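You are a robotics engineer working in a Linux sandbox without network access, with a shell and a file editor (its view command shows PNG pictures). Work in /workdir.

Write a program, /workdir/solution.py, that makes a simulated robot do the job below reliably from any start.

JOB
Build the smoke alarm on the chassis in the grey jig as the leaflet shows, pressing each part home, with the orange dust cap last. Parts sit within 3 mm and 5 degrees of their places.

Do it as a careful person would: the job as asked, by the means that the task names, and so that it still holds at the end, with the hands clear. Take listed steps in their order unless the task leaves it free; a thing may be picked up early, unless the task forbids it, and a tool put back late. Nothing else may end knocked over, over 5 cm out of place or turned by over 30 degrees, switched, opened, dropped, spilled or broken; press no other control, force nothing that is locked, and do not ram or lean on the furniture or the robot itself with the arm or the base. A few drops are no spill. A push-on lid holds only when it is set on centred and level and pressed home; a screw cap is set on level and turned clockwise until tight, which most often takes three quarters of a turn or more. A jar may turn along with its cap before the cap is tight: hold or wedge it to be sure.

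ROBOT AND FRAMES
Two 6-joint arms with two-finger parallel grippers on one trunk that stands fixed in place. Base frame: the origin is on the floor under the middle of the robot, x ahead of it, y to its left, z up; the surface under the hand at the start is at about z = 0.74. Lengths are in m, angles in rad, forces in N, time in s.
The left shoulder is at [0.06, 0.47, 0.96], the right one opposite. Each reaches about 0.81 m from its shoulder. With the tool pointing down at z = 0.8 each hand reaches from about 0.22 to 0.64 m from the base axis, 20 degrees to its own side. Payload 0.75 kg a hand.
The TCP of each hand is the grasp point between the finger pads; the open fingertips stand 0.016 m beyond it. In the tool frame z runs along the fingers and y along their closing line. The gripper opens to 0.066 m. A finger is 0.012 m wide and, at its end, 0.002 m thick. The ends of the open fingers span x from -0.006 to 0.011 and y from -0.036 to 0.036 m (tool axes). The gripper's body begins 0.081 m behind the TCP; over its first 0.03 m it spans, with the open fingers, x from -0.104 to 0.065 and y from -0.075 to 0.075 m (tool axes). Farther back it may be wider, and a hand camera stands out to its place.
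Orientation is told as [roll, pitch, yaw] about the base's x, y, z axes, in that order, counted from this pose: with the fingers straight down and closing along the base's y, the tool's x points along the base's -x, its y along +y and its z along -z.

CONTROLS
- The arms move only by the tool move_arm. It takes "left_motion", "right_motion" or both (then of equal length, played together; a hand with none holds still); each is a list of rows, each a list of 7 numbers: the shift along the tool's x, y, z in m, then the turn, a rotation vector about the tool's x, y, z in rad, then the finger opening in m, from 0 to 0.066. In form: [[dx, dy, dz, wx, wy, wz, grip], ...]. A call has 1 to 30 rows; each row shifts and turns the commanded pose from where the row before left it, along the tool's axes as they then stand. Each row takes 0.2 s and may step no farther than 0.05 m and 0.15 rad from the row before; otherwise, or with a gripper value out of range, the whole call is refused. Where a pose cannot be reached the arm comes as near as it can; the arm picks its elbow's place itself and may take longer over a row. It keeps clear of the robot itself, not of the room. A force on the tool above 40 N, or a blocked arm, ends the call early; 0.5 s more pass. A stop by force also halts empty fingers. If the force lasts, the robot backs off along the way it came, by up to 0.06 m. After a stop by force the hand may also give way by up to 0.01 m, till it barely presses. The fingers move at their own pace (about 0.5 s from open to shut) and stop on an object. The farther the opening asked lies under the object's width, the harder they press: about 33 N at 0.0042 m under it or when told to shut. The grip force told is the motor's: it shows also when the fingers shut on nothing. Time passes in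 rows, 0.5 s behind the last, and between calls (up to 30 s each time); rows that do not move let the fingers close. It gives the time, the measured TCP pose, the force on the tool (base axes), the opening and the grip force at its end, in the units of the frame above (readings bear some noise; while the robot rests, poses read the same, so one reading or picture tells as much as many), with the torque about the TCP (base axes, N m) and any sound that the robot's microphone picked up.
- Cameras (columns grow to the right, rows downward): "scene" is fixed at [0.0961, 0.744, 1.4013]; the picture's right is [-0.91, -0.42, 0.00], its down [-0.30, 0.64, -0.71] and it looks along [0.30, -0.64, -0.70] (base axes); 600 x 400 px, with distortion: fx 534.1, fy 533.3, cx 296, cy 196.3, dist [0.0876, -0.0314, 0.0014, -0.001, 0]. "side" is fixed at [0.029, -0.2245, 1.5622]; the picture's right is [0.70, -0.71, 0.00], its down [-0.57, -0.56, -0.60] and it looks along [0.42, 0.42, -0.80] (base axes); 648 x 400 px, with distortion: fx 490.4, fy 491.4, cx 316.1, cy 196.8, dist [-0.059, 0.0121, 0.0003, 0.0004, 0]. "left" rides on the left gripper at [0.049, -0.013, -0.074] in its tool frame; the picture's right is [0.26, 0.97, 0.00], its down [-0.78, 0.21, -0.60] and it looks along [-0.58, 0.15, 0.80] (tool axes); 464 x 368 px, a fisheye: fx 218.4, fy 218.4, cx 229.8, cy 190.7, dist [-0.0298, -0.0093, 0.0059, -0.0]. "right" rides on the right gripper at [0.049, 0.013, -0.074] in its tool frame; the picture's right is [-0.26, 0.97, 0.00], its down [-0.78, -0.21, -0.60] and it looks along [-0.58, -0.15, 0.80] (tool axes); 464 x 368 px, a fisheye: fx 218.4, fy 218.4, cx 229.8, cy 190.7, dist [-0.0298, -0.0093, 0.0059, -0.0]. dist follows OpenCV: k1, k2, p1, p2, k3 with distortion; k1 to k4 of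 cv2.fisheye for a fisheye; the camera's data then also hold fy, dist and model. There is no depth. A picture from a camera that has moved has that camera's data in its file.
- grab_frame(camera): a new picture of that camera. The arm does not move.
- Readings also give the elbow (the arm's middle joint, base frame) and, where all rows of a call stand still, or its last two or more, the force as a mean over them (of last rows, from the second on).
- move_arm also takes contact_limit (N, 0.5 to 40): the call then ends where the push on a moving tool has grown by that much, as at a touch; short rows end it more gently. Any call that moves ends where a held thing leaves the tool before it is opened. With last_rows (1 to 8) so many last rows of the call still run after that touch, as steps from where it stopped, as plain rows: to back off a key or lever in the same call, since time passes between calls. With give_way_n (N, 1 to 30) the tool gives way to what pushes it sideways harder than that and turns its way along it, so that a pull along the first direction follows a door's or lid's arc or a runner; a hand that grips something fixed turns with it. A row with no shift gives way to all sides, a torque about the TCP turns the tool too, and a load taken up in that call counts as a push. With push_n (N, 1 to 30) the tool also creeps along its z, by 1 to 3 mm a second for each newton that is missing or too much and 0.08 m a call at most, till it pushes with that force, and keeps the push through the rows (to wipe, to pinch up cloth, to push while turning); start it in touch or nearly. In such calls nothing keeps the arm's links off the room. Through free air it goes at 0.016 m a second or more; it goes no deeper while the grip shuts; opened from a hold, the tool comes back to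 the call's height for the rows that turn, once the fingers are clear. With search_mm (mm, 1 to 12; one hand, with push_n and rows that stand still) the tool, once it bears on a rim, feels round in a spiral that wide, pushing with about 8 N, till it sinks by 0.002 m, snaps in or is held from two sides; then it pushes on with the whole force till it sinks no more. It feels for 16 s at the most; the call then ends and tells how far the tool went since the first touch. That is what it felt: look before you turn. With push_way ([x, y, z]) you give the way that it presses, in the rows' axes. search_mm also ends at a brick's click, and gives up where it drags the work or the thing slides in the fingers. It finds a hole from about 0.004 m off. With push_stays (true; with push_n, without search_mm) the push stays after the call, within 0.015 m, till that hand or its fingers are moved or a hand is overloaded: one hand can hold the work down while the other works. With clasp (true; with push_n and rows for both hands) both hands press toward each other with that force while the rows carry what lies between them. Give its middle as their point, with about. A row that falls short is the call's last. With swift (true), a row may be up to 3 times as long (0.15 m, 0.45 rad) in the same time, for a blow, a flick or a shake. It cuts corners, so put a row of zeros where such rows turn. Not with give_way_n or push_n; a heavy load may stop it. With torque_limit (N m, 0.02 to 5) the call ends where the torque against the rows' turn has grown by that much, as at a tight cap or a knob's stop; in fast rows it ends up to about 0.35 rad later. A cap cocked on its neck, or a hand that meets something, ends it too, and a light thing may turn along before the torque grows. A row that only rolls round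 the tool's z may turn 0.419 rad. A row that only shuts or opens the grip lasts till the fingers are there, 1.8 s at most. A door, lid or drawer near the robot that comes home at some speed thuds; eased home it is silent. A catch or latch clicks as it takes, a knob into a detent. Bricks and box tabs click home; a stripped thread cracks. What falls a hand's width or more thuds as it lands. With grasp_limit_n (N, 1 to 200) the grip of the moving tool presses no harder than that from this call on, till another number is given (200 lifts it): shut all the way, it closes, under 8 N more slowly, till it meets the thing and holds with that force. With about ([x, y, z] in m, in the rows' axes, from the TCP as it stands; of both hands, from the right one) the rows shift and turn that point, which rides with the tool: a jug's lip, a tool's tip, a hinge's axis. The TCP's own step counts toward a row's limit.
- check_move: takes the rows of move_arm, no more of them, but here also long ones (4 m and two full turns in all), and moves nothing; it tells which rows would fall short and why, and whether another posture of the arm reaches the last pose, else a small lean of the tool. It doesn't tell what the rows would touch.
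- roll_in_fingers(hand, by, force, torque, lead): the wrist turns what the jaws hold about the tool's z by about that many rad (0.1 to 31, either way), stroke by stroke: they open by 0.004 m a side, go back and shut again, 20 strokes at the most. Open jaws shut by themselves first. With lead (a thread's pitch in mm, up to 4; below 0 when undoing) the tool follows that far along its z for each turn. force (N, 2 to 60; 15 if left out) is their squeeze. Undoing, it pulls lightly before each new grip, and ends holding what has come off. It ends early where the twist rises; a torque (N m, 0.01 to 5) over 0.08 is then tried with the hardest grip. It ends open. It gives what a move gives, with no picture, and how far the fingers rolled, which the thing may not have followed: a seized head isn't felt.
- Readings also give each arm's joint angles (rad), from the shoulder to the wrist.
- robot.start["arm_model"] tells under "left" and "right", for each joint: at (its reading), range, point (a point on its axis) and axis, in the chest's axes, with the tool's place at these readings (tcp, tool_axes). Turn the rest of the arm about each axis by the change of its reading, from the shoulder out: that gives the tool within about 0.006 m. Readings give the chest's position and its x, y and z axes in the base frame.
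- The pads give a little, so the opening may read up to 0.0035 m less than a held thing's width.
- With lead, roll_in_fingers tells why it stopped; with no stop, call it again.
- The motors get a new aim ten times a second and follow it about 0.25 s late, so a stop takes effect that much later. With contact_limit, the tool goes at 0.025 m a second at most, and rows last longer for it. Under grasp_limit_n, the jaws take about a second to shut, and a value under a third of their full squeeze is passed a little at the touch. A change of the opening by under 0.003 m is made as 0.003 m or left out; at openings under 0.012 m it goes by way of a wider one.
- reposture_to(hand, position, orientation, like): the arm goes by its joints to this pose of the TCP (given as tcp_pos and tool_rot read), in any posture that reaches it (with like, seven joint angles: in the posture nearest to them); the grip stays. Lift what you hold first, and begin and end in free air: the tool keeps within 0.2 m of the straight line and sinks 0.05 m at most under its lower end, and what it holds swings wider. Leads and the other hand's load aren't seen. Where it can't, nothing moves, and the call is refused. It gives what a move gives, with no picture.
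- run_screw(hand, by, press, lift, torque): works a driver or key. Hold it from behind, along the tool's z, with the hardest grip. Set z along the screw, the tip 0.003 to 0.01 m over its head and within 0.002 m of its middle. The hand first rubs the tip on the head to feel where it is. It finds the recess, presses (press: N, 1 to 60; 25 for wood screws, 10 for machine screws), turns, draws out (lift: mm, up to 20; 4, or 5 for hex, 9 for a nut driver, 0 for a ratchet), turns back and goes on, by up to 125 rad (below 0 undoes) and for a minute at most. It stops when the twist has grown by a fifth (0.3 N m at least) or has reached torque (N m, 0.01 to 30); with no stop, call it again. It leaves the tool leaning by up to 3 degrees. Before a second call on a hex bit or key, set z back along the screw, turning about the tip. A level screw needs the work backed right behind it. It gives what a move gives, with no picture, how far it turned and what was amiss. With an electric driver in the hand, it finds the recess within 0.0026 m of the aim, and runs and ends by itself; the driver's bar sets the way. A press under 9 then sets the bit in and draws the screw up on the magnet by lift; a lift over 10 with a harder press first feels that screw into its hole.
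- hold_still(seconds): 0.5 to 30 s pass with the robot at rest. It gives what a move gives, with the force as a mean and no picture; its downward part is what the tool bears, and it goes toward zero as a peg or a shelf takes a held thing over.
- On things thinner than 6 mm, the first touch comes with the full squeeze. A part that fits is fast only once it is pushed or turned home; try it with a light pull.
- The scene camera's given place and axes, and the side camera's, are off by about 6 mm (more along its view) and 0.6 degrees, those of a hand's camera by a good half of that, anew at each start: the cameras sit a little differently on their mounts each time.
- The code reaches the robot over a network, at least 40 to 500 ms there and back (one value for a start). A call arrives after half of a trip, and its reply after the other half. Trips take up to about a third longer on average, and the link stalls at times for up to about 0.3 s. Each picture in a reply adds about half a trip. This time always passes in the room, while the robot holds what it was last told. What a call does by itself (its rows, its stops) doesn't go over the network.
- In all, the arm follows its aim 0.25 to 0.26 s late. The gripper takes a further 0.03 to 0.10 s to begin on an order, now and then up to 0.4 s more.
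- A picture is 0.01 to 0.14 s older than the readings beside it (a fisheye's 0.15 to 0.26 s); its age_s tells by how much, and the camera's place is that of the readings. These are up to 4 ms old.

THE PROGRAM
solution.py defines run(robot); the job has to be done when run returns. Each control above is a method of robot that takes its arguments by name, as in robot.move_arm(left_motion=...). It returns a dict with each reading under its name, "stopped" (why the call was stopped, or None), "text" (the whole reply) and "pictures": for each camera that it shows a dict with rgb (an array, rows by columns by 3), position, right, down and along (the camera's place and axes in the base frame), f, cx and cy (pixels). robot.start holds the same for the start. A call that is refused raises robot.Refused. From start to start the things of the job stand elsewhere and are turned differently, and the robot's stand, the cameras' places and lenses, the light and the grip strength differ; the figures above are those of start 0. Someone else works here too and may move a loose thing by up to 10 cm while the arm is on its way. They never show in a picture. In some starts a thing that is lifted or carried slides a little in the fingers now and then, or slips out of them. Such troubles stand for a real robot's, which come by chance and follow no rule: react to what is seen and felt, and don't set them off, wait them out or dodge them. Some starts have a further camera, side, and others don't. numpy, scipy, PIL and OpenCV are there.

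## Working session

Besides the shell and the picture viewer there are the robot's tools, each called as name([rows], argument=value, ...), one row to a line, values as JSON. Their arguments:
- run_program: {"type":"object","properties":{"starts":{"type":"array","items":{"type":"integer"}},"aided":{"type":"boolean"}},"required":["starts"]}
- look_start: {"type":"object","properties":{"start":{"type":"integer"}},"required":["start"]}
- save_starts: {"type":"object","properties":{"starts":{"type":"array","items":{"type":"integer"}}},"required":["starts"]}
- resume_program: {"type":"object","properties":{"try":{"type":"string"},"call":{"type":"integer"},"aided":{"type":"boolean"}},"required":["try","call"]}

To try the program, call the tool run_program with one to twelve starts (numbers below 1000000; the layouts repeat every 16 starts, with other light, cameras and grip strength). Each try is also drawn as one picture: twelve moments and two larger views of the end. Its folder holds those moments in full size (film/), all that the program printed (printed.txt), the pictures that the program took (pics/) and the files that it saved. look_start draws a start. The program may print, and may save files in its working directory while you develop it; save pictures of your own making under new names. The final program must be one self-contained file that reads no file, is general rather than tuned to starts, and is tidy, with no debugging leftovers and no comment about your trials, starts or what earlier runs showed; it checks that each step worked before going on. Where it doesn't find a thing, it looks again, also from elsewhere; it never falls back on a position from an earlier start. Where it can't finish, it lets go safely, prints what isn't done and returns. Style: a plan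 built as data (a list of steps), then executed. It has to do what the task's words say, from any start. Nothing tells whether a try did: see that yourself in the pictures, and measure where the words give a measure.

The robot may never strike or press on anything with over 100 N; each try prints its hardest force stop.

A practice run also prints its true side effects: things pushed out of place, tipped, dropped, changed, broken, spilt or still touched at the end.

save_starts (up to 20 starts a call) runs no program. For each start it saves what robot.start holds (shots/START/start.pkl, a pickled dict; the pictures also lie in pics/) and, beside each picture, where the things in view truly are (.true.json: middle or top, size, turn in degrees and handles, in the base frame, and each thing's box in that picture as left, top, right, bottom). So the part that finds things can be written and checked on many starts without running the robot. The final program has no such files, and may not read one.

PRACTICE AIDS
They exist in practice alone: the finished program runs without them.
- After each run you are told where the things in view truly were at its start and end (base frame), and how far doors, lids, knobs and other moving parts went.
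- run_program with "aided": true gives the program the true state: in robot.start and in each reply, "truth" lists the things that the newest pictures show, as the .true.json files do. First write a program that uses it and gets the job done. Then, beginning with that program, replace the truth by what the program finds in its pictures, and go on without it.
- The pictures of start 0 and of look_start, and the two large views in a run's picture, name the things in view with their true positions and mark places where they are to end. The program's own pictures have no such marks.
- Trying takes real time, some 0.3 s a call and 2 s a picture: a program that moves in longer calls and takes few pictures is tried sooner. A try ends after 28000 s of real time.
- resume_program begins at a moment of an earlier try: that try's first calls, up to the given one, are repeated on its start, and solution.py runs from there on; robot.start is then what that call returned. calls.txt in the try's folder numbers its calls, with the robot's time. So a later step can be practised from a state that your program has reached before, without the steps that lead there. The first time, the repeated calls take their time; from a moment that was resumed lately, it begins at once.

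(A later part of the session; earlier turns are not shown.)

```bash
cd /workdir; cat src/b_vision.py
```

```text
from a_geometry import *  # dev

# ---------------------------------------------------------------- cameras and drawing


class Lens:
    """Projection of one camera."""

    def __init__(self, picture):
        self.fisheye = picture.get("model") == "fisheye"
        self.focal = np.array([picture["f"], picture.get("fy", picture["f"])])
        self.centre = np.array([picture["cx"], picture["cy"]])
        self.k = np.r_[picture.get("dist", []), np.zeros(5)]
        self.size = picture["rgb"].shape[1::-1]
        self.grids = {}
        self.clear = self.rays(1)[2] > (np.cos(1.07) if self.fisheye else 0)

    def distort(self, xy):
        k, x, y = self.k, xy[..., 0], xy[..., 1]
        r2 = np.minimum(x * x + y * y, 3 if self.fisheye else 1)
        if self.fisheye:
            return xy * (1 + r2 * (k[0] + r2 * (k[1] + r2 * (k[2] + r2 * k[3]))))[..., None]
        scale = 1 + r2 * (k[0] + r2 * (k[1] + r2 * k[4]))
        return np.stack([x * scale + 2 * k[2] * x * y + k[3] * (r2 + 2 * x * x),
                         y * scale + 2 * k[3] * x * y + k[2] * (r2 + 2 * y * y)], -1)

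    def project(self, X):
        r = norm(X[..., :2]) + 1e-12
        scale = np.arctan2(r, X[..., 2]) / r if self.fisheye else 1 / np.maximum(X[..., 2], 1e-3)
        return self.centre + self.focal * self.distort(X[..., :2] * scale[..., None])

    def unproject(self, pixels):
        xy = seen = (pixels - self.centre) / self.focal
        for _ in range(6):
            xy = xy + seen - self.distort(xy)
        r = norm(xy)[..., None] + 1e-12
        angle = r if self.fisheye else np.arctan(r)
        return np.concatenate([xy / r * np.sin(angle), np.cos(angle)], -1)

    def rays(self, fine):
        """Ray directions, fine by fine to a pixel."""
        if fine not in self.grids:
            grid = np.meshgrid(*[(np.arange(n * fine) + 0.5) / fine - 0.5 for n in self.size])
            self.grids[fine] = np.ascontiguousarray(self.unproject(np.stack(grid, -1)).transpose(2, 0, 1), np.float32)
        return self.grids[fine]

    def window(self, X, margin, within=None):
        """Pixel box round the points, or None if they are out of view."""
        x0, y0, x1, y1 = within or (0, 0, *self.size)
        pixels = self.project(X)
        low = np.floor(pixels.min(0) - margin).astype(int)
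        high = np.ceil(pixels.max(0) + margin + 1).astype(int)
        box = max(low[0], x0), max(low[1], y0), min(high[0], x1), min(high[1], y1)
        return box if box[2] > box[0] and box[3] > box[1] else None

    def flow(self, X, pivot):
        """Pixel motion of points for each part of a step about the pivot."""
        pixels = self.project(X)
        shift = np.stack([(self.project(X + 1e-5 * axis) - pixels) / 1e-5 for axis in np.eye(3)], -1)
        return np.concatenate([shift, np.cross((X - pivot)[:, None], shift)], -1)


class Convex:
    """A convex solid from its corners in mm."""
    polished = False

    def __init__(self, corners, colour):
        corners = np.array(corners, float) * MM
        planes = ConvexHull(corners).equations
        planes = planes[np.unique(planes.round(4) + 0.0, axis=0, return_index=True)[1]]
        self.normals, self.offsets = planes[:, :3].astype(np.float32), -planes[:, 3]
        self.colours = [colour] * len(planes)
        self.points = np.unique(((corners[:, None] + corners) / 2).reshape(-1, 3), axis=0)

    def hits(self, eye, rays):
        gap = (self.offsets - self.normals @ eye).astype(np.float32)
        front = np.flatnonzero(gap < 0)
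        if len(front):
            nearness = self.normals @ rays / gap[:, None]
            entry = nearness[front].min(0)
            hit = np.flatnonzero(entry > np.maximum(nearness[gap >= 0].max(0), 0))
            face = front[nearness[:, hit][front].argmin(0)]
            yield hit, 1 / entry[hit], face, self.normals[face].T


class Lathe:
    """A profile of (r, z) in mm turned about z, solid on its left, with one colour a segment."""

    def __init__(self, profile, colours, at=(0, 0, 0), R=np.eye(3), holes=(), arc=None, polished=False):
        self.polished = polished
        self.profile = np.array(profile, np.float32) * MM
        self.colours = colours if isinstance(colours, list) else [colours] * (len(profile) - 1)
        self.at, self.R, self.holes, self.arc = np.array(at) * MM, R, np.array(holes) * MM, arc
        angles = np.arange(16) * np.pi / 8 if arc is None else np.linspace(-arc, arc, 5)
        ring = [(r * np.cos(a), r * np.sin(a), z) for a in angles for r, z in self.profile]
        self.points = np.unique(np.array(ring) @ R.T + self.at, axis=0)

    def hits(self, eye, rays):
        ex, ey, ez = (self.R.T @ (eye - self.at)).astype(np.float32)
        dx, dy, dz = self.R.T.astype(np.float32) @ rays
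        aa, bb, cc = dx * dx + dy * dy, ex * dx + ey * dy, ex * ex + ey * ey
        for face, ((r0, z0), (r1, z1)) in enumerate(zip(self.profile, self.profile[1:])):
            if z0 == z1:
                if (ez - z0) * (r0 - r1) <= 0:
                    continue
                t = (z0 - ez) / dz
                level, low, high = cc + t * (2 * bb + t * aa), min(r0, r1) ** 2, max(r0, r1) ** 2
            else:
                slope = (r1 - r0) / (z1 - z0)
                e = r0 + slope * (ez - z0)
                a, b = aa - slope * slope * dz * dz, bb - slope * e * dz
                t = (-b - np.sign(z1 - z0) * np.sqrt(b * b - a * (cc - e * e))) / a
                level, low, high = ez + t * dz, min(z0, z1), max(z0, z1)
            hit = np.flatnonzero((t > 0) & (level >= low) & (level <= high))
            t = t[hit]
            x, y = ex + t * dx[hit], ey + t * dy[hit]
            keep = np.abs(np.arctan2(y, x)) < self.arc if self.arc else np.ones(len(hit), bool)
            for hx, hy, radius in self.holes:
                keep &= np.hypot(x - hx, y - hy) > radius
            hit, t, x, y = hit[keep], t[keep], x[keep], y[keep]
            length = np.hypot(r1 - r0, z1 - z0)
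            out = (z1 - z0) / length / (np.hypot(x, y) + 1e-9)
            normals = np.stack([x * out, y * out, np.full(len(hit), (r0 - r1) / length)])
            yield hit, t, np.full(len(hit), face), self.R @ normals


class Squeezed:
    """A solid that is narrower by a share along a level direction, and wider by as much across it."""

    def __init__(self, solid, direction, share):
        across = np.cross(UP, direction)
        stretch = np.eye(3) + share * (np.outer(across, across) - np.outer(direction, direction))
        self.solid, self.back = solid, np.linalg.inv(stretch).astype(np.float32)
        self.colours, self.polished, self.points = solid.colours, solid.polished, solid.points @ stretch

    def hits(self, eye, rays):
        return self.solid.hits(self.back @ eye, self.back @ rays)


class Canvas:
    """Depth, face and shade of solids drawn into a window of a picture."""

    def __init__(self, view, window, fine, under=None):
        self.view, self.window, self.fine = view, window, fine
        shape = (window[3] - window[1]) * fine, (window[2] - window[0]) * fine
        self.depth = under.depth.copy() if under else np.full(shape, 9, np.float32)
        self.face = under.face.copy() if under else np.zeros(shape, np.int32)
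        self.shade = under.shade.copy() if under else np.ones(shape, np.float32)
        self.colours = list(under.colours) if under else [(0, 0, 0)]

    def draw(self, bodies):
        """Bodies are pairs of solids and their pose in the camera's frame."""
        lens, fine, (x0, y0) = self.view.lens, self.fine, self.window[:2]
        index = np.arange(self.depth.size).reshape(self.depth.shape)
        depth, face, shade = self.depth.ravel(), self.face.ravel(), self.shade.ravel()
        for solids, T in bodies:
            back = inv(T)
            light = back[:3, :3] @ self.view.up
            for solid in solids:
                first = len(self.colours)
                self.colours += solid.colours
                box = lens.window(apply(T, solid.points), 2, self.window)
                if box is None:
                    continue
                a, b, c, d = np.array(box) * fine
                rays = back[:3, :3].astype(np.float32) @ lens.rays(fine)[:, b:d, a:c].reshape(3, -1)
                cells = index[b - y0 * fine:d - y0 * fine, a - x0 * fine:c - x0 * fine].ravel()
                with np.errstate(divide="ignore", invalid="ignore"):
                    for hit, t, faces, normals in solid.hits(back[:3, 3], rays):
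                        nearer = t < depth[cells[hit]]
                        at = cells[hit][nearer]
                        depth[at], face[at], normals = t[nearer], first + faces[nearer], normals[:, nearer]
                        shade[at] = np.maximum(0.62 + 0.38 * light @ normals, 0.4)
                        if solid.polished and abs(light[2]) < 0.8:
                            sight = rays[:, hit[nearer]]
                            mirrored = light @ (sight - 2 * normals * (sight * normals).sum(0))
                            shade[at] = np.interp(mirrored, *POLISH)
        return self

    def crop(self, image):
        x0, y0, x1, y1 = self.window
        return image[y0:y1, x0:x1]

    def sample(self, layer):
        return layer[self.fine // 2::self.fine, self.fine // 2::self.fine]

    def soften(self, layer):
        """A finely drawn layer as the lens would show it."""
        if self.fine > 1:
            layer = cv2.resize(layer, None, fx=1 / self.fine, fy=1 / self.fine, interpolation=cv2.INTER_AREA)
        return blur(layer, SHARPNESS)

    def dyed(self, ground):
        """The faces' colours. A plain number stands for metal that mirrors that share of its surroundings."""
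        return np.array([np.multiply(c, ground) if np.isscalar(c) else c for c in self.colours], np.float32)

    def image(self, colours):
        return self.soften(np.take(colours, self.face, axis=0) * self.shade[..., None])

    def light(self, colours):
        return self.soften(np.take(linear(colours), self.face, axis=0) * self.shade[..., None] ** GAMMA)

    def cover(self, first=1):
        return self.soften((self.face >= first).astype(np.float32))


SHARPNESS = 0.7
GAMMA = 2.2
POLISH = (0.65, 0.85), (0.58, 1.07)


def blur(image, sigma):
    return cv2.GaussianBlur(image, (0, 0), sigma)


def band(image, sigma):
    return blur(image, sigma) - blur(image, 2.5 * sigma + 2.5)


def linear(image):
    return (image / 100) ** GAMMA


def contrast(light, sigma):
    """Band-passed light, scaled like grey levels. Edges stay in place however soft the lens is."""
    level = blur(light, 2.5 * sigma + 2.5)
    return (blur(light, sigma) - level) * (100 / GAMMA) * (level + 0.02) ** (1 / GAMMA - 1)


def slopes(image):
    gx, gy = cv2.Scharr(image, -1, 1, 0, scale=1 / 32), cv2.Scharr(image, -1, 0, 1, scale=1 / 32)
    return gx, gy, (gx * gx + gy * gy).sum(-1)


def disc(radius):
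    return cv2.getStructuringElement(cv2.MORPH_ELLIPSE, (2 * int(radius) + 1,) * 2)


def points_of(solids):
    return np.vstack([solid.points for solid in solids])


# ---------------------------------------------------------------- matching models to pictures

COARSE = (2.5, 5, 0.002)
MEDIUM = (1.2, 3, 0.02)
FINE = (0.5, 2, 0.2)


@dataclass
class Fit:
    """A model's pose in a camera's frame, what the picture tells of it, and how well it matches."""
    pose: np.ndarray
    information: np.ndarray = field(default_factory=lambda: np.zeros((6, 6)))
    edges: float = 0.0
    colour: float = 0.0
    outline: float = 0.0
    hue: float = 0.0
    spill: float = 0.0
    pull: np.ndarray = None

    @property
    def score(self):
        return max(self.edges, 0) * max(self.colour, 0)

    @property
    def proof(self):
        """A stricter score, for telling what a thing is."""
        return self.score * self.outline * self.hue * max(np.exp(-(self.spill / 0.06) ** 2), 0.3)


class Matcher:
    """Fits one model to a picture, with other models in front of it and behind it."""

    def __init__(self, view, solids, middle, pose, others, margin, axis):
        self.view, self.solids, self.middle, self.axis = view, solids, middle, axis
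        self.points = points_of(solids)
        window = view.lens.window(apply(pose, self.points), margin)
        self.visible = (window is not None and min(window[2] - window[0], window[3] - window[1]) > 12
                        and view.lens.clear[window[1]:window[3], window[0]:window[2]].any())
        if self.visible:
            fine = 1 if (window[2] - window[0]) * (window[3] - window[1]) > 22000 else 2
            self.behind = Canvas(view, window, fine).draw(others)
            self.first = len(self.behind.colours)
            self.real = self.behind.crop(view.rgb).astype(np.float32)
            self.light = linear(self.real)
            self.valid = self.behind.crop(view.lens.clear)
            self.inside = cv2.erode(self.valid.astype(np.uint8), np.ones((7, 7)), borderValue=0) > 0

    def drawn(self, pose):
        return Canvas(self.view, self.behind.window, self.behind.fine, self.behind).draw([(self.solids, pose)])

    def backdrop(self, cover, reach):
        """The picture with everything that is modelled painted over from its surroundings."""
        free = (cv2.dilate(cover, disc(reach - 1)) < 0.03) & self.valid
        weight = free.astype(np.float32)
        kept = self.real * weight[..., None]
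        mean = kept.sum((0, 1)) / weight.sum() if free.any() else self.real.mean((0, 1))
        sigma = 1 + 0.6 * reach
        filled = (blur(kept, sigma) + 1e-4 * mean) / (blur(weight, sigma) + 1e-4)[..., None]
        return np.where(free[..., None], self.real, filled)

    def paint(self, canvas, reach, freedom):
        """The light that the picture should show, with each face's colour adapted to it."""
        cover = canvas.cover()
        self.ground = self.backdrop(cover, reach)
        ground = self.ground * (1 - cover)[..., None]
        rest = (self.real - ground) * self.valid[..., None]
        colours = canvas.dyed(np.median(self.ground[self.valid], 0))
        image = canvas.image(colours) * self.valid[..., None]
        gain = (rest * image).sum((0, 1)) / ((image * image).sum((0, 1)) + 1e-3)
        gain = np.clip(np.clip(gain, 0.85 * gain.mean(), 1.15 * gain.mean()), 0.5, 1.7)
        self.nominal = colours = colours * gain
        image *= gain
        faces, shade = canvas.sample(canvas.face).ravel(), (canvas.sample(canvas.shade) * self.valid).ravel()
        area = np.bincount(faces, shade * shade, len(colours))[:, None]
        for again in (True, False):
            missing = blur(rest - image, SHARPNESS).reshape(-1, 3)
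            pull = np.stack([np.bincount(faces, channel * shade, len(colours)) for channel in missing.T], 1)
            change = (pull + (self.nominal - colours) / freedom) / (area + 1 / freedom)
            colours = np.clip(colours + change, 0, 400).astype(np.float32)
            colours[0] = 0
            if again:
                image = canvas.image(colours) * self.valid[..., None]
        self.adapted = colours
        return self.lit(canvas)

    def lit(self, canvas):
        light = linear(self.ground) * (1 - canvas.cover())[..., None] + canvas.light(self.adapted)
        return np.where(self.valid[..., None], np.maximum(light, 0), self.light)

    def slide(self, pose, reach):
        """Shifts the model across the picture to where it matches best."""
        lens = self.view.lens
        window = lens.window(apply(pose, self.points), 6)
        if window is None:
            return pose, 0.0
        canvas = Canvas(self.view, window, 1).draw([(self.solids, pose)])
        shown = (canvas.face > 0) & canvas.crop(lens.clear)
        if shown.sum() < 10:
            return pose, 0.0
        x0, y0, x1, y1 = self.behind.window
        hidden = self.behind.sample(self.behind.depth) < np.median(canvas.depth[shown]) - 0.01
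        usable = cv2.erode((self.valid & ~hidden).astype(np.uint8), np.ones((5, 5)))
        if not usable.any():
            return pose, 0.0
        ground = np.median(self.real[usable > 0], 0)
        picture = np.zeros((lens.size[1] + 2 * reach, lens.size[0] + 2 * reach, 3), np.float32)
        picture[y0 + reach:y1 + reach, x0 + reach:x1 + reach] = (
            band(np.where(usable[..., None] > 0, self.real, ground), 1.0) * usable[..., None])
        picture = picture[window[1]:window[3] + 2 * reach, window[0]:window[2] + 2 * reach]
        near = cv2.dilate(shown.astype(np.float32), np.ones((7, 7)))
        model = canvas.image(canvas.dyed(ground)) + ground * (1 - canvas.cover())[..., None]
        model = band(model, 1.0) * near[..., None]
        power = (model * model).sum() + 1e-3
        energy = np.maximum(cv2.matchTemplate((picture * picture).sum(-1), near, cv2.TM_CCORR), 0)
        match = cv2.matchTemplate(picture, model, cv2.TM_CCORR) / np.sqrt(power * (energy + 0.1 * power))
        best = np.array(np.unravel_index(match.argmax(), match.shape)[::-1]) - reach
        pixel = np.argwhere(shown).mean(0)[::-1] + window[:2]
        before, after = lens.unproject(np.array([pixel, pixel + best]))
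        return shifted(pose, (after - before) * np.median(canvas.depth[shown])), float(match.max())

    def in_front(self, canvas, reach):
        """The pixels that have the model as the nearest thing within reach, and the model's depth there."""
        depth, mine = canvas.sample(canvas.depth), canvas.sample(canvas.face) >= self.first
        own, other = (cv2.erode(np.where(mask, depth, 9).astype(np.float32), disc(reach)) for mask in (mine, ~mine))
        return own < other, np.where(mine & (depth < own + 0.004), depth, own)

    def align(self, pose, expected, covariance, levels):
        """Moves the model until its edges lie on those of the picture."""
        lens, fit = self.view.lens, Fit(pose)
        corner, prior, pivot = self.behind.window[:2], np.linalg.inv(covariance), apply(expected, self.middle)
        levels, repeats = list(levels), 6
        while levels:
            sigma, reach, freedom = levels[0]
            start = pose
            canvas = self.drawn(start)
            model, real = contrast(self.paint(canvas, reach, freedom), sigma), contrast(self.light, sigma)
            gx, gy, strength = slopes(model)
            foreign = slopes(contrast(self.lit(self.behind), sigma))[2] * (1 - canvas.cover(self.first)) ** 2
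            front, depth = self.in_front(canvas, 2 + 1.3 * sigma)
            v, u = np.nonzero(front & self.inside & (strength > (1 + sigma) ** -2 + 4 * foreign))
            if len(u) < 12:
                return Fit(pose)
            stride = max(1, len(u) // 3000)
            v, u = v[::stride], u[::stride]
            X = (lens.rays(1)[:, v + corner[1], u + corner[0]] * depth[v, u]).T.astype(float)
            flow = lens.flow(X, pivot)
            if self.axis is not None:
                axis = start[:3, :3] @ self.axis
                flow[..., 3:] -= (flow[..., 3:] @ axis)[..., None] * axis
            J = gx[v, u][:, :, None] * flow[:, None, 0] + gy[v, u][:, :, None] * flow[:, None, 1]
            wanted = model[v, u]
            for _ in range(6):
                pixels = (lens.project(apply(pose @ inv(start), X)) - corner).astype(np.float32)
                seen = cv2.remap(real, pixels[:, :1], pixels[:, 1:], cv2.INTER_LINEAR, None, cv2.BORDER_REPLICATE)[:, 0]
                error = ((seen - wanted) ** 2).sum(1)
                noise = np.median(error) + 1
                weight = stride / (1 + error / (4 * noise + 0.5 * strength[v, u])) / (13 * noise * (1 + sigma) ** 2)
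                weighted = (J * weight[:, None, None]).reshape(-1, 6).T
                information = weighted @ J.reshape(-1, 6)
                pull = weighted @ (wanted - seen).ravel() - prior @ step_to(pose, expected, pivot)
                step = np.linalg.solve(information + prior, pull)
                pose = moved(pose, step, pivot)
                if np.abs(flow[::10] @ step).max() < 0.03:
                    break
            fit = Fit(pose, information, likeness(seen, wanted))
            if repeats and np.percentile(norm(pixels - np.c_[u, v]), 90) > 0.2 + 0.6 * sigma:
                repeats -= 1
            else:
                levels.pop(0)
        fit.outline, (fit.colour, fit.hue) = self.outline_match(canvas), self.colour_match(canvas)
        return fit

    def compare(self, pose, rival):
        """How strongly the picture speaks for the pose against its rival, and how strongly it could at best."""
        canvases = self.drawn(pose), self.drawn(rival)
        self.paint(canvases[0], 2, 0.002)
        a, b, seen = (band(tone(image), 0.8) - band(tone(image), 3) for image in [
            *(c.image(self.adapted) + self.ground * (1 - c.cover())[..., None] for c in canvases), self.real])
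        return np.array([2 * ((seen - (a + b) / 2) * (a - b)).sum(), ((a - b) ** 2).sum()])

    def spill(self, pose):
        """The share of a ring round the model into which its colour runs on, as that of a line or of a larger thing."""
        canvas, tones = self.drawn(pose), tone(self.real)
        cover = canvas.cover(self.first)
        mine = (cover > 0.5) & self.valid
        size = np.sqrt(mine.sum())
        ring = ((cv2.dilate(cover, disc(5 + 0.17 * size)) > 0.5) & self.valid
                & (cv2.dilate(canvas.cover(), disc(2 + 0.05 * size)) < 0.03))
        if not (mine.any() and ring.any()):
            return 0.0
        own, ground = np.median(tones[mine], 0), np.median(tones[ring], 0)
        return (norm(tones[ring] - own) < 0.3 * norm(own - ground)).mean()

    def outline_match(self, canvas):
        """The share of the model's free outline along which the picture has an edge."""
        nx, ny, steep = slopes(np.dstack([canvas.cover(self.first)] * 3))
        gx, gy, strength = slopes(tone(blur(self.real, 0.7)))
        along = 3 * ((gx * nx + gy * ny) ** 2).sum(-1) / (steep + 1e-6) / (strength + 0.025 ** 2)
        weight = steep * self.inside * self.in_front(canvas, 2)[0]
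        return float((along * weight).sum() / (weight.sum() + 1e-6))

    def colour_match(self, canvas):
        """How well the model's own colours explain what differs from a picture without it, and how well its hues do."""
        mine = (canvas.cover(self.first) > 0.5) & self.valid
        if not mine.any():
            return 0.0, 0.0
        without = self.behind.image(self.adapted) + self.ground * (1 - self.behind.cover())[..., None]
        model = canvas.image(self.nominal) + self.ground * (1 - canvas.cover())[..., None]
        seen, wanted = (self.real - without)[mine], (model - without)[mine]
        strength = min(1.0, 1.5 * np.linalg.norm(seen) / (np.linalg.norm(wanted) + 1e-6))
        a, b = (np.maximum(blur(image, 1.0)[mine], 0) + 10 for image in (self.real, model))
        off_hue = norm(a / norm(a)[:, None] - b / norm(b)[:, None]).mean()
        return likeness(seen, wanted) * strength, float(np.exp(-(off_hue / 0.3) ** 2))


def tone(image):
    return np.log(image.astype(np.float32) + 25)


def likeness(a, b):
    return float((a * b).sum() / np.sqrt((a * a).sum() * (b * b).sum() + 1e-6))
```

```bash
cd /workdir; cat src/d_world.py src/g_survey.py src/h_bench.py
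```

```text
from c_models import *  # dev

# ---------------------------------------------------------------- what is known, and how well


class Belief:
    """One Kalman filter over the errors of the arms and the poses of the things."""

    def __init__(self):
        self.covariance = np.zeros((0, 0))
        self.members = []

    def join(self, member, covariance):
        n, m = len(self.covariance), len(covariance)
        self.covariance = np.pad(self.covariance, (0, m))
        member.slot = slice(n, n + m)
        self.members.append(member)
        self.reset(member, covariance)

    def reset(self, member, covariance):
        self.covariance[member.slot], self.covariance[:, member.slot] = 0, 0
        self.covariance[member.slot, member.slot] = covariance

    def widen(self, member, covariance):
        self.covariance[member.slot, member.slot] += covariance

    def rows(self, *blocks):
        """A measurement's Jacobian from pairs of a member and its block."""
        J = np.zeros((6, len(self.covariance)))
        for member, part in blocks:
            J[:, member.slot] += part
        return J

    def doubt(self, J):
        return J @ self.covariance @ J.T

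    def surprise(self, J, information, pull):
        """The squared distance, in deviations, of a measurement from what was expected."""
        residual = np.linalg.lstsq(information, pull, rcond=1e-9)[0]
        return residual @ np.linalg.solve(np.eye(6) + information @ self.doubt(J), pull)

    def update(self, J, information, pull):
        """Takes in a measurement given as its information and that times its residual."""
        gain = self.covariance @ J.T @ np.linalg.inv(np.eye(6) + information @ self.doubt(J))
        change = gain @ pull
        self.covariance = self.covariance - gain @ information @ J @ self.covariance
        self.covariance = (self.covariance + self.covariance.T) / 2
        for member in self.members:
            member.correct(change[member.slot])


class Thing:
    """A rigid thing. Its pose is in the base frame, or in the camera's frame of the hand that holds it."""

    def __init__(self, belief, kind):
        self.belief, self.kind, self.name = belief, kind, kind.name
        self.solids = kind.solids
        self.pose = self.holder = None
        self.fitted = self.identified = False
        belief.join(self, spread(0.1, 30))

    @property
    def middle(self):
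        return apply(self.pose, self.kind.middle)

    def put(self, pose, covariance, holder=None):
        if self.kind.symmetry == 2 and not holder:
            pose = min(self.kind.alike(pose), key=lambda twin: twin[2, 0] + twin[2, 1])
        self.pose, self.holder = pose, holder
        self.belief.reset(self, covariance)

    def correct(self, change):
        if self.pose is not None:
            self.pose = moved(self.pose, change, self.middle)

    def tie(self, carrier, pose, covariance):
        """Takes the thing as fixed to its carrier, at about that pose."""
        self.put(pose, spread(0.1, 30))
        lever = jacobian(lambda step: moved(carrier.pose, step, carrier.middle), np.zeros(6), self.middle)
        self.belief.update(self.belief.rows((self, np.eye(6)), (carrier, -lever)), np.linalg.inv(covariance), np.zeros(6))

    def world_pose(self):
        return self.holder.camera() @ self.pose if self.holder else self.pose

    def nearest_rest(self):
        """The nearest way of resting: the side that is down, and the rotation that lays it level."""
        R = self.pose[:3, :3]
        if self.kind.round:
            below = R.T @ -UP
            R = R @ rz(np.arctan2(-below[0], below[1]))
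        down = min(self.kind.rests, key=lambda side: (R @ side)[2])
        return down, swing(R @ down, -UP)

    def rest_on(self, supports, limit=14):
        """Takes the thing as level, and as on one of the supports if any are named, if what was seen allows it."""
        down, level = self.nearest_rest()
        bottom = self.middle[2] - ((self.kind.points - self.kind.middle) @ down).max()
        J = self.belief.rows((self, np.eye(6)))
        information = np.diag([0, 0, bool(supports) / (0.3 * MM), 1 / (0.4 * DEG), 1 / (0.4 * DEG), 0]) ** 2
        pulls = [information @ np.r_[0, 0, z - bottom, logm(level)] for z in supports or [bottom]]
        pull = min(pulls, key=lambda pull: self.belief.surprise(J, information, pull))
        trace("rest", self.name, [self.belief.surprise(J, information, p) for p in pulls], (bottom - TABLE) / MM, logm(level) / DEG)  # dev
        if self.belief.surprise(J, information, pull) < limit:
            self.belief.update(J, information, pull)


class View:
    """A picture with its lens and, from a hand's camera, that hand."""
    lenses = {}

    def __init__(self, picture, hand=None):
        key = picture["f"], picture["cx"], picture["cy"], picture["rgb"].shape
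        if key not in View.lenses:
            View.lenses[key] = Lens(picture)
        self.lens, self.rgb, self.hand = View.lenses[key], picture["rgb"], hand
        axes = np.array([picture["right"], picture["down"], picture["along"]]).T
        self.stated = frame(Rotation.from_matrix(axes).as_matrix(), picture["position"])
        if hand:
            self.joints = inverse(hand.side, self.stated @ inv(hand.mount))[0]
            self.fingers = finger_solids(hand.gap)

    @property
    def camera(self):
        return self.hand.camera(self.joints) if self.hand else self.stated

    @property
    def up(self):
        return self.camera[2, :3]

    def sight(self, point):
        return (point - self.camera[:3, 3]) / norm(point - self.camera[:3, 3])

    def sees(self, thing):
        return thing.pose is not None and thing.holder in (None, self.hand)

    def pose_of(self, thing):
        return thing.pose if thing.holder else inv(self.camera) @ thing.pose

    def rows(self, thing):
        """How the thing's pose in this picture depends on what is not known exactly."""
        if thing.holder:
            return thing.belief.rows((thing, np.eye(6)))
        into_camera = np.kron(np.eye(2), self.camera[:3, :3].T)
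        arm = jacobian(lambda errors: self.hand.camera(self.joints, errors), self.hand.errors, thing.middle)
        return thing.belief.rows((thing, into_camera), (self.hand, -into_camera @ arm))

    def matcher(self, thing, pose, others, margin):
        bodies = [(other.solids, self.pose_of(other)) for other in others if other is not thing and self.sees(other)]
        if thing is not self.hand.fingers:
            bodies.append((self.fingers, self.hand.fingers.pose))
        return Matcher(self, thing.solids, thing.kind.middle, pose, bodies, margin, UP if thing.kind.round else None)

    def match(self, thing, others=(), leeway=0):
        """Fits the thing near where it is expected."""
        expected = self.pose_of(thing)
        doubt = thing.belief.doubt(self.rows(thing)) + leeway
        pixels = self.lens.focal[0] / norm(apply(expected, thing.kind.middle)) * np.sqrt(
            np.trace(doubt[:3, :3]) / 2 + np.trace(doubt[3:, 3:]) * thing.kind.radius ** 2 / 4)
        reach = int(min(3 * pixels + 2, 70))
        matcher = self.matcher(thing, expected, others, 12 + reach)
        if not matcher.visible:
            return Fit(expected)
        start = matcher.slide(expected, reach)[0] if pixels > 5 and not thing.holder else expected
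        levels = [COARSE] * int(pixels > 3) + [MEDIUM, FINE]
        covariance = 4 * doubt + spread(0.5 * MM, 0.5)
        fit = matcher.align(start, expected, covariance, levels)
        fit.pull = (fit.information + np.linalg.inv(covariance)) @ step_to(
            fit.pose, expected, apply(expected, thing.kind.middle))
        trace_fit(self, thing, matcher, fit, expected, pixels, others, doubt)  # dev
        return fit

    def evidence(self, thing, fit):
        """A fit as a measurement, trusted no more than the thing's size in the picture warrants."""
        sight = apply(fit.pose, thing.kind.middle)
        distance = norm(sight)
        size = self.lens.focal[0] * thing.kind.radius / distance
        floor = spread(0.0012 * distance, (0.45 / size + 0.002) / DEG)
        floor[:3, :3] += np.outer(sight, sight) * (1.2 * distance / self.lens.focal[0] / thing.kind.girth + 0.001) ** 2
        tilt = (140 if thing.kind.slender else 35) / size ** 2
        floor[3:, 3:] += (np.eye(3) - np.outer(sight, sight) / distance ** 2) * tilt ** 2
        soften = np.linalg.inv(np.eye(6) + fit.information @ floor * (4 if thing is self.hand.held else 1))
        return self.rows(thing), soften @ fit.information, soften @ fit.pull

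    def shift(self, thing, fit):
        """By how many pixels a fit lies from where the thing was expected."""
        before, after = (self.lens.project(apply(T, thing.kind.points)) for T in (self.pose_of(thing), fit.pose))
        return np.median(norm(after - before))

    def accept(self, thing, fit):
        thing.belief.update(*self.evidence(thing, fit))

    def observe(self, thing, others=(), least=0.45):
        """Refines the thing's pose from this picture; tells whether it was there."""
        fit = self.match(thing, others)
        if fit.score >= least:
            self.accept(thing, fit)
        return fit.score >= least

    def recognise(self, thing, place, others, reach, support=TABLE):
        """The best fit of the thing about a place, in any way that it can rest; upside down is less likely."""
        poses = [inv(self.camera) @ pose for pose in thing.kind.ways_to_rest(place, support)]
        pixels = int(min(reach * self.lens.focal[0] / norm(apply(poses[0], thing.kind.middle)), 90))
        matcher = self.matcher(thing, poses[0], others, 25 + pixels)
        tries = sorted([matcher.slide(pose, pixels) for pose in poses if matcher.visible], key=lambda found: -found[1])
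        fits, sides = [Fit(poses[0])], set()
        for rank, (pose, _) in enumerate(tries):
            side = tuple(np.round(self.up @ pose[:3, :3]))
            if rank > 2 and side in sides:
                continue
            sides.add(side)
            matcher = self.matcher(thing, pose, others, 16)
            if matcher.visible:
                fits.append(matcher.align(pose, pose, spread(6 * MM, 15), [COARSE, MEDIUM, FINE]))
                fits[-1].spill = matcher.spill(fits[-1].pose) if thing.kind.slender else 0.0
        trace("  recognise", thing.name, [(f.score, f.proof) for f in fits[1:]]); self.fits = fits[1:]  # dev
        return max(fits, key=lambda fit: fit.proof * (0.88 if self.up @ fit.pose[:3, 2] < -0.7 else 1))

    def adopt(self, thing, fit):
        """Takes a fit as all that is known of the thing."""
        thing.put(self.camera @ fit.pose, spread(40 * MM, 12))
        fit.pull = np.zeros(6)
        self.accept(thing, fit)
from f_planner import *  # dev

# ---------------------------------------------------------------- the table from above

PITCH = 2 * MM
GRID = np.stack(np.meshgrid(*[np.arange(low + PITCH / 2, high, PITCH) for low, high in AREA.T], TABLE + 8 * MM,
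                            indexing="ij"), -1)[:, :, 0]
OVERHEAD = View({"rgb": np.zeros((160, 160, 3)), "f": 1 / PITCH, "cx": 79.5, "cy": 79.5, "position": (0, 0, TABLE + 1),
                 "right": (0, 1, 0), "down": (1, 0, 0), "along": (0, 0, -1)})


def hues(tones):
    """Tones with their common part, the brightness, played down."""
    return tones - 0.85 * tones.mean(-1, keepdims=True)


def square(side):
    return np.ones((int(side / PITCH) | 1,) * 2, np.uint8)


class Chart:
    """Pictures of the hands' cameras laid flat on the table and joined."""

    def __init__(self, views):
        self.views, self.weights = views, []
        self.bare = np.zeros(GRID.shape[:2], bool)
        total, summed = np.full(self.bare.shape, 1e-6, np.float32), np.zeros(GRID.shape, np.float32)
        for view in views:
            X = apply(inv(view.camera), GRID)
            pixels = view.lens.project(X).astype(np.float32)
            fingers = Canvas(view, (0, 0, *view.lens.size), 1).draw([(view.fingers, view.hand.fingers.pose)])
            shown = cv2.erode((view.lens.clear & (fingers.face == 0)).astype(np.uint8), disc(5), borderValue=0)
            fade = np.minimum(cv2.distanceTransform(shown, cv2.DIST_L2, 3) / 15, 1)
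            layer = cv2.remap(tone(view.rgb), pixels, None, cv2.INTER_LINEAR)
            weight = cv2.remap(fade, pixels, None, cv2.INTER_LINEAR) * (0.3 / norm(X).astype(np.float32)) ** 10
            both = np.minimum(weight, total) > 0.01
            if both.any():
                layer -= np.median(layer[both] - summed[both] / total[both, None], 0)
            summed += layer * weight[..., None]
            total += weight
            self.weights.append(weight)
            self.bare |= cv2.remap(self.plain(view, shown), pixels, None, cv2.INTER_NEAREST) > 0
        self.seen = total > 1e-3
        self.image = summed / total[..., None]
        self.image[~self.seen] = np.median(self.image[self.seen], 0)

    @staticmethod
    def plain(view, shown):
        """The wide, even stretches of a picture."""
        soft = blur(tone(view.rgb), 1.3)
        slope = norm(np.dstack([cv2.Sobel(soft, -1, 1, 0), cv2.Sobel(soft, -1, 0, 1)])) / 8
        even = (slope < 0.03) & (view.rgb.max(-1) > 50) & (view.rgb.min(-1) < 235)
        even = cv2.erode(even.astype(np.uint8), disc(3)) & shown
        _, labels, stats, _ = cv2.connectedComponentsWithStats(even, connectivity=4)
        return cv2.dilate(even & (stats[:, cv2.CC_STAT_AREA] > 3000)[labels], disc(4))

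    def views_of(self, place):
        """The views that show the place, the best first."""
        cell = tuple(np.clip(((place[:2] - AREA[0]) / PITCH).astype(int), 0, np.array(self.bare.shape) - 1))
        order = np.argsort([-weight[cell] for weight in self.weights])
        return [self.views[i] for i in order if self.weights[i][cell] > 1e-3]

    def resemblance(self, kind, poses, sigma):
        """How much each cell looks like the kind from above, pose by pose."""
        half = int(kind.radius / PITCH + 2 * sigma + 2)
        window = (80 - half, 80 - half, 80 + half, 80 + half)
        disk = cv2.circle(np.zeros((2 * half,) * 2, np.float32), (half, half), half, 1, -1)
        picture = cv2.copyMakeBorder(band(hues(self.image), sigma), half, half - 1, half, half - 1, cv2.BORDER_CONSTANT)
        energy = cv2.matchTemplate((picture * picture).sum(-1), disk, cv2.TM_CCORR)
        for pose in poses:
            canvas = Canvas(OVERHEAD, window, 2).draw([(kind.solids, inv(OVERHEAD.camera) @ pose)])
            cover = canvas.cover()
            outline = cv2.convexHull(cv2.findNonZero((cover > 0.2).astype(np.uint8)))
            lit = (1 - cover) * (1 - 0.35 * blur(cv2.fillConvexPoly(0 * cover, outline, 1), 2))
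            match = 0
            for ground in (WOOD, PINK) if kind.radius < 0.04 else (WOOD,):
                model = canvas.image(canvas.dyed(ground)) + lit[..., None] * np.float32(ground)
                model = band(hues(tone(model)), sigma) * disk[..., None]
                both = 2 * cv2.matchTemplate(picture, model, cv2.TM_CCORR) / (energy + (model * model).sum())
                match = np.maximum(match, both)
            yield match * self.seen

    def candidates(self, kind, odds, count):
        """The places that look most like the kind, weighted by the odds, with their scores."""
        sigma = max(0.9, kind.radius / PITCH / 14)
        best = odds * functools.reduce(np.maximum, self.resemblance(kind, kind.ways_to_rest(step=60), sigma))
        places = []
        for _ in range(count):
            cell = np.unravel_index(best.argmax(), best.shape)
            places.append((float(best[cell]), GRID[cell]))
            best = best * (norm(GRID - GRID[cell]) > max(kind.radius, 0.016))
        return places

    def fixture(self, kind, odds):
        """The score and pose of a wide, flat thing that looks nearly the same from both ends."""
        yaws, scores = np.arange(0, 180, 10) * DEG, []
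        for sigma in (kind.radius / PITCH / 14, 1.0):
            maps = odds * np.array(list(self.resemblance(kind, [kind.resting(STANDING, yaw) for yaw in yaws], sigma)))
            index, *cell = np.unravel_index(maps.argmax(), maps.shape)
            yaw, place = yaws[index], GRID[tuple(cell)]
            yaws = yaw + np.add.outer((0, 180), np.arange(-7, 8)).ravel() * DEG
            odds = norm(GRID - place) < 0.02
            scores.append(maps.max())
        return scores[0], kind.resting(STANDING, yaw, place)


def footprints(things, margin):
    covered = Relief(bare_table(), things).fine[::2, ::2] > TABLE
    return cv2.dilate(covered.astype(np.uint8), disc(margin / PITCH)) > 0


def unknown_heights(explained):
    """Unknown things are taken as 6 cm high and, if they are wide, as rising away from the robot like the leaflet."""
    on_table = np.logical_or.accumulate(explained & (GRID[..., 0] > 0.2))
    unknown = cv2.morphologyEx((on_table & ~explained).astype(np.uint8), cv2.MORPH_OPEN, square(0.03))
    wide = cv2.dilate(cv2.morphologyEx(unknown, cv2.MORPH_OPEN, square(0.15)), square(0.008))
    height = np.maximum(0.06 * unknown, np.minimum(1.4 * PITCH * np.cumsum(wide, 0) * wide, 0.27))
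    return TABLE + np.kron(height, np.ones((2, 2))).astype(np.float32)
from g_survey import *  # dev

# ---------------------------------------------------------------- the bench, and moving over it


class Bench:
    """What stands where, and the ways of the hands between it all."""

    def __init__(self, robot, kinds):
        self.belief = Belief()
        self.hands = [Hand(robot, self.belief, side) for side in SIDE]
        self.things = {kind: Thing(self.belief, kind) for kind in (CHASSIS, HOLDER, REST, *kinds)}
        self.base, self.fixtures = self.things[CHASSIS], [self.things[HOLDER], self.things[REST]]
        self.parts = [self.things[kind] for kind in kinds]
        for fixture in self.fixtures:
            fixture.solids = fixture.solids[1:]
        self.ground = bare_table() + 0.07
        self.open_table = self.explained = None
        self.parked = set()

    def standing(self):
        return [thing for thing in self.things.values() if thing.pose is not None and not thing.holder]

    def near(self, point, distance=0.06):
        """The things that may show beside the point in a picture."""
        return ([thing for thing in self.standing() if norm(thing.middle - point) < distance + thing.kind.radius]
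                + [hand.held for hand in self.hands if hand.held])

    def relief(self, without=None):
        return Relief(self.ground, [thing for thing in self.standing() if thing is not without])

    def explain(self, things, margin=0.014):
        """Strikes the things and their shadows off the map of what is unknown."""
        self.explained = self.explained | footprints(things, margin)
        self.ground = unknown_heights(self.explained)

    def clear_along(self, hand, path, relief, margin):
        poses = np.array([hand.pose(q) for q in path])
        cloud = finger_cloud(hand.gap)
        if hand.held:
            cloud = np.vstack([cloud, apply(hand.in_hand(), hand.held.kind.points)])
        return min(relief.clearance(poses, cloud, margin).min(), relief.clearance(poses, BODY_CLOUD, 20).min())

    def travel(self, hand, goal):
        """Goes up as far as the way needs, across, and down to the goal."""
        for other in self.hands:
            if other is not hand:
                self.park(other)
        self.parked.discard(hand)
        relief, start = self.relief(), hand.pose()
        for height in np.arange(min(start[2, 3], goal[2, 3]), TABLE + 0.25, 0.01):
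            first, second = (raised(T, max(height - T[2, 3], 0)) for T in (start, goal))
            begin = hand.solve(first)[0]
            if self.clear_along(hand, [begin] + hand.line(begin, second, 0.012), relief, 15) > 0.016:
                break
        way = [first] * int(first[2, 3] > start[2, 3] + MM) + [second] * int(second[2, 3] > goal[2, 3] + MM)
        hand.go(*way, goal, still=2)

    def park(self, hand):
        if hand not in self.parked:
            start = hand.pose()
            rest = frame(rz(SIDE[hand.side] * 0.3) @ DOWN, (0.33, -SIDE[hand.side] * 0.40, 0.96))
            hand.go(raised(start, max(TABLE + 0.11 - start[2, 3], 0.002)), rest, still=0)
            self.parked.add(hand)

    def viewpoint(self, hands, point, distance, unlike=()):
        """The best hand and pose to see the point from, along none of the given lines of sight."""
        spin, lean = np.meshgrid(np.arange(0, 360, 15) * DEG, np.arange(-45, 46, 7.5) * DEG)
        R = (rz(spin) @ ry(lean) @ DOWN).reshape(-1, 3, 3)
        poses = frame(R, point - R @ [0.004 + 0.25 * distance, 0, distance])
        relief, options = self.relief(), []
        room = np.minimum(relief.clearance(poses, finger_cloud(OPEN), 15), relief.clearance(poses, BODY_CLOUD, 25))
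        for hand in hands:
            sight = point - (poses @ inv(hand.fingers.pose))[:, :3, 3]
            sight /= norm(sight)[:, None]
            cost = hand.strain(poses) + (np.arccos(-sight[:, 2]) / (35 * DEG)) ** 2 + 0.5 * (lean.ravel() / 0.5) ** 2
            cost += 0.4 * norm(hand.solve(poses)[0] - hand.joints) + (hand in self.parked)
            cost[room < 0.014] = np.inf
            for line in unlike:
                cost += 6 * np.maximum(1 - np.arccos(np.clip(sight @ line, -1, 1)) / (40 * DEG), 0)
            options.append((cost.min(), hand, poses[cost.argmin()]))
        cost, hand, pose = min(options, key=lambda option: option[0])
        if np.isfinite(cost):
            return hand, pose
        if distance > 0.3:
            raise Setback("there is no room to look")
        return self.viewpoint(hands, point, distance + 0.025, unlike)

    def look_at(self, point, distance, hands=None, unlike=()):
        hand, pose = self.viewpoint(hands or self.hands, point, distance, unlike)
        hand.grip = OPEN
        self.travel(hand, pose)
        return hand.look()
```

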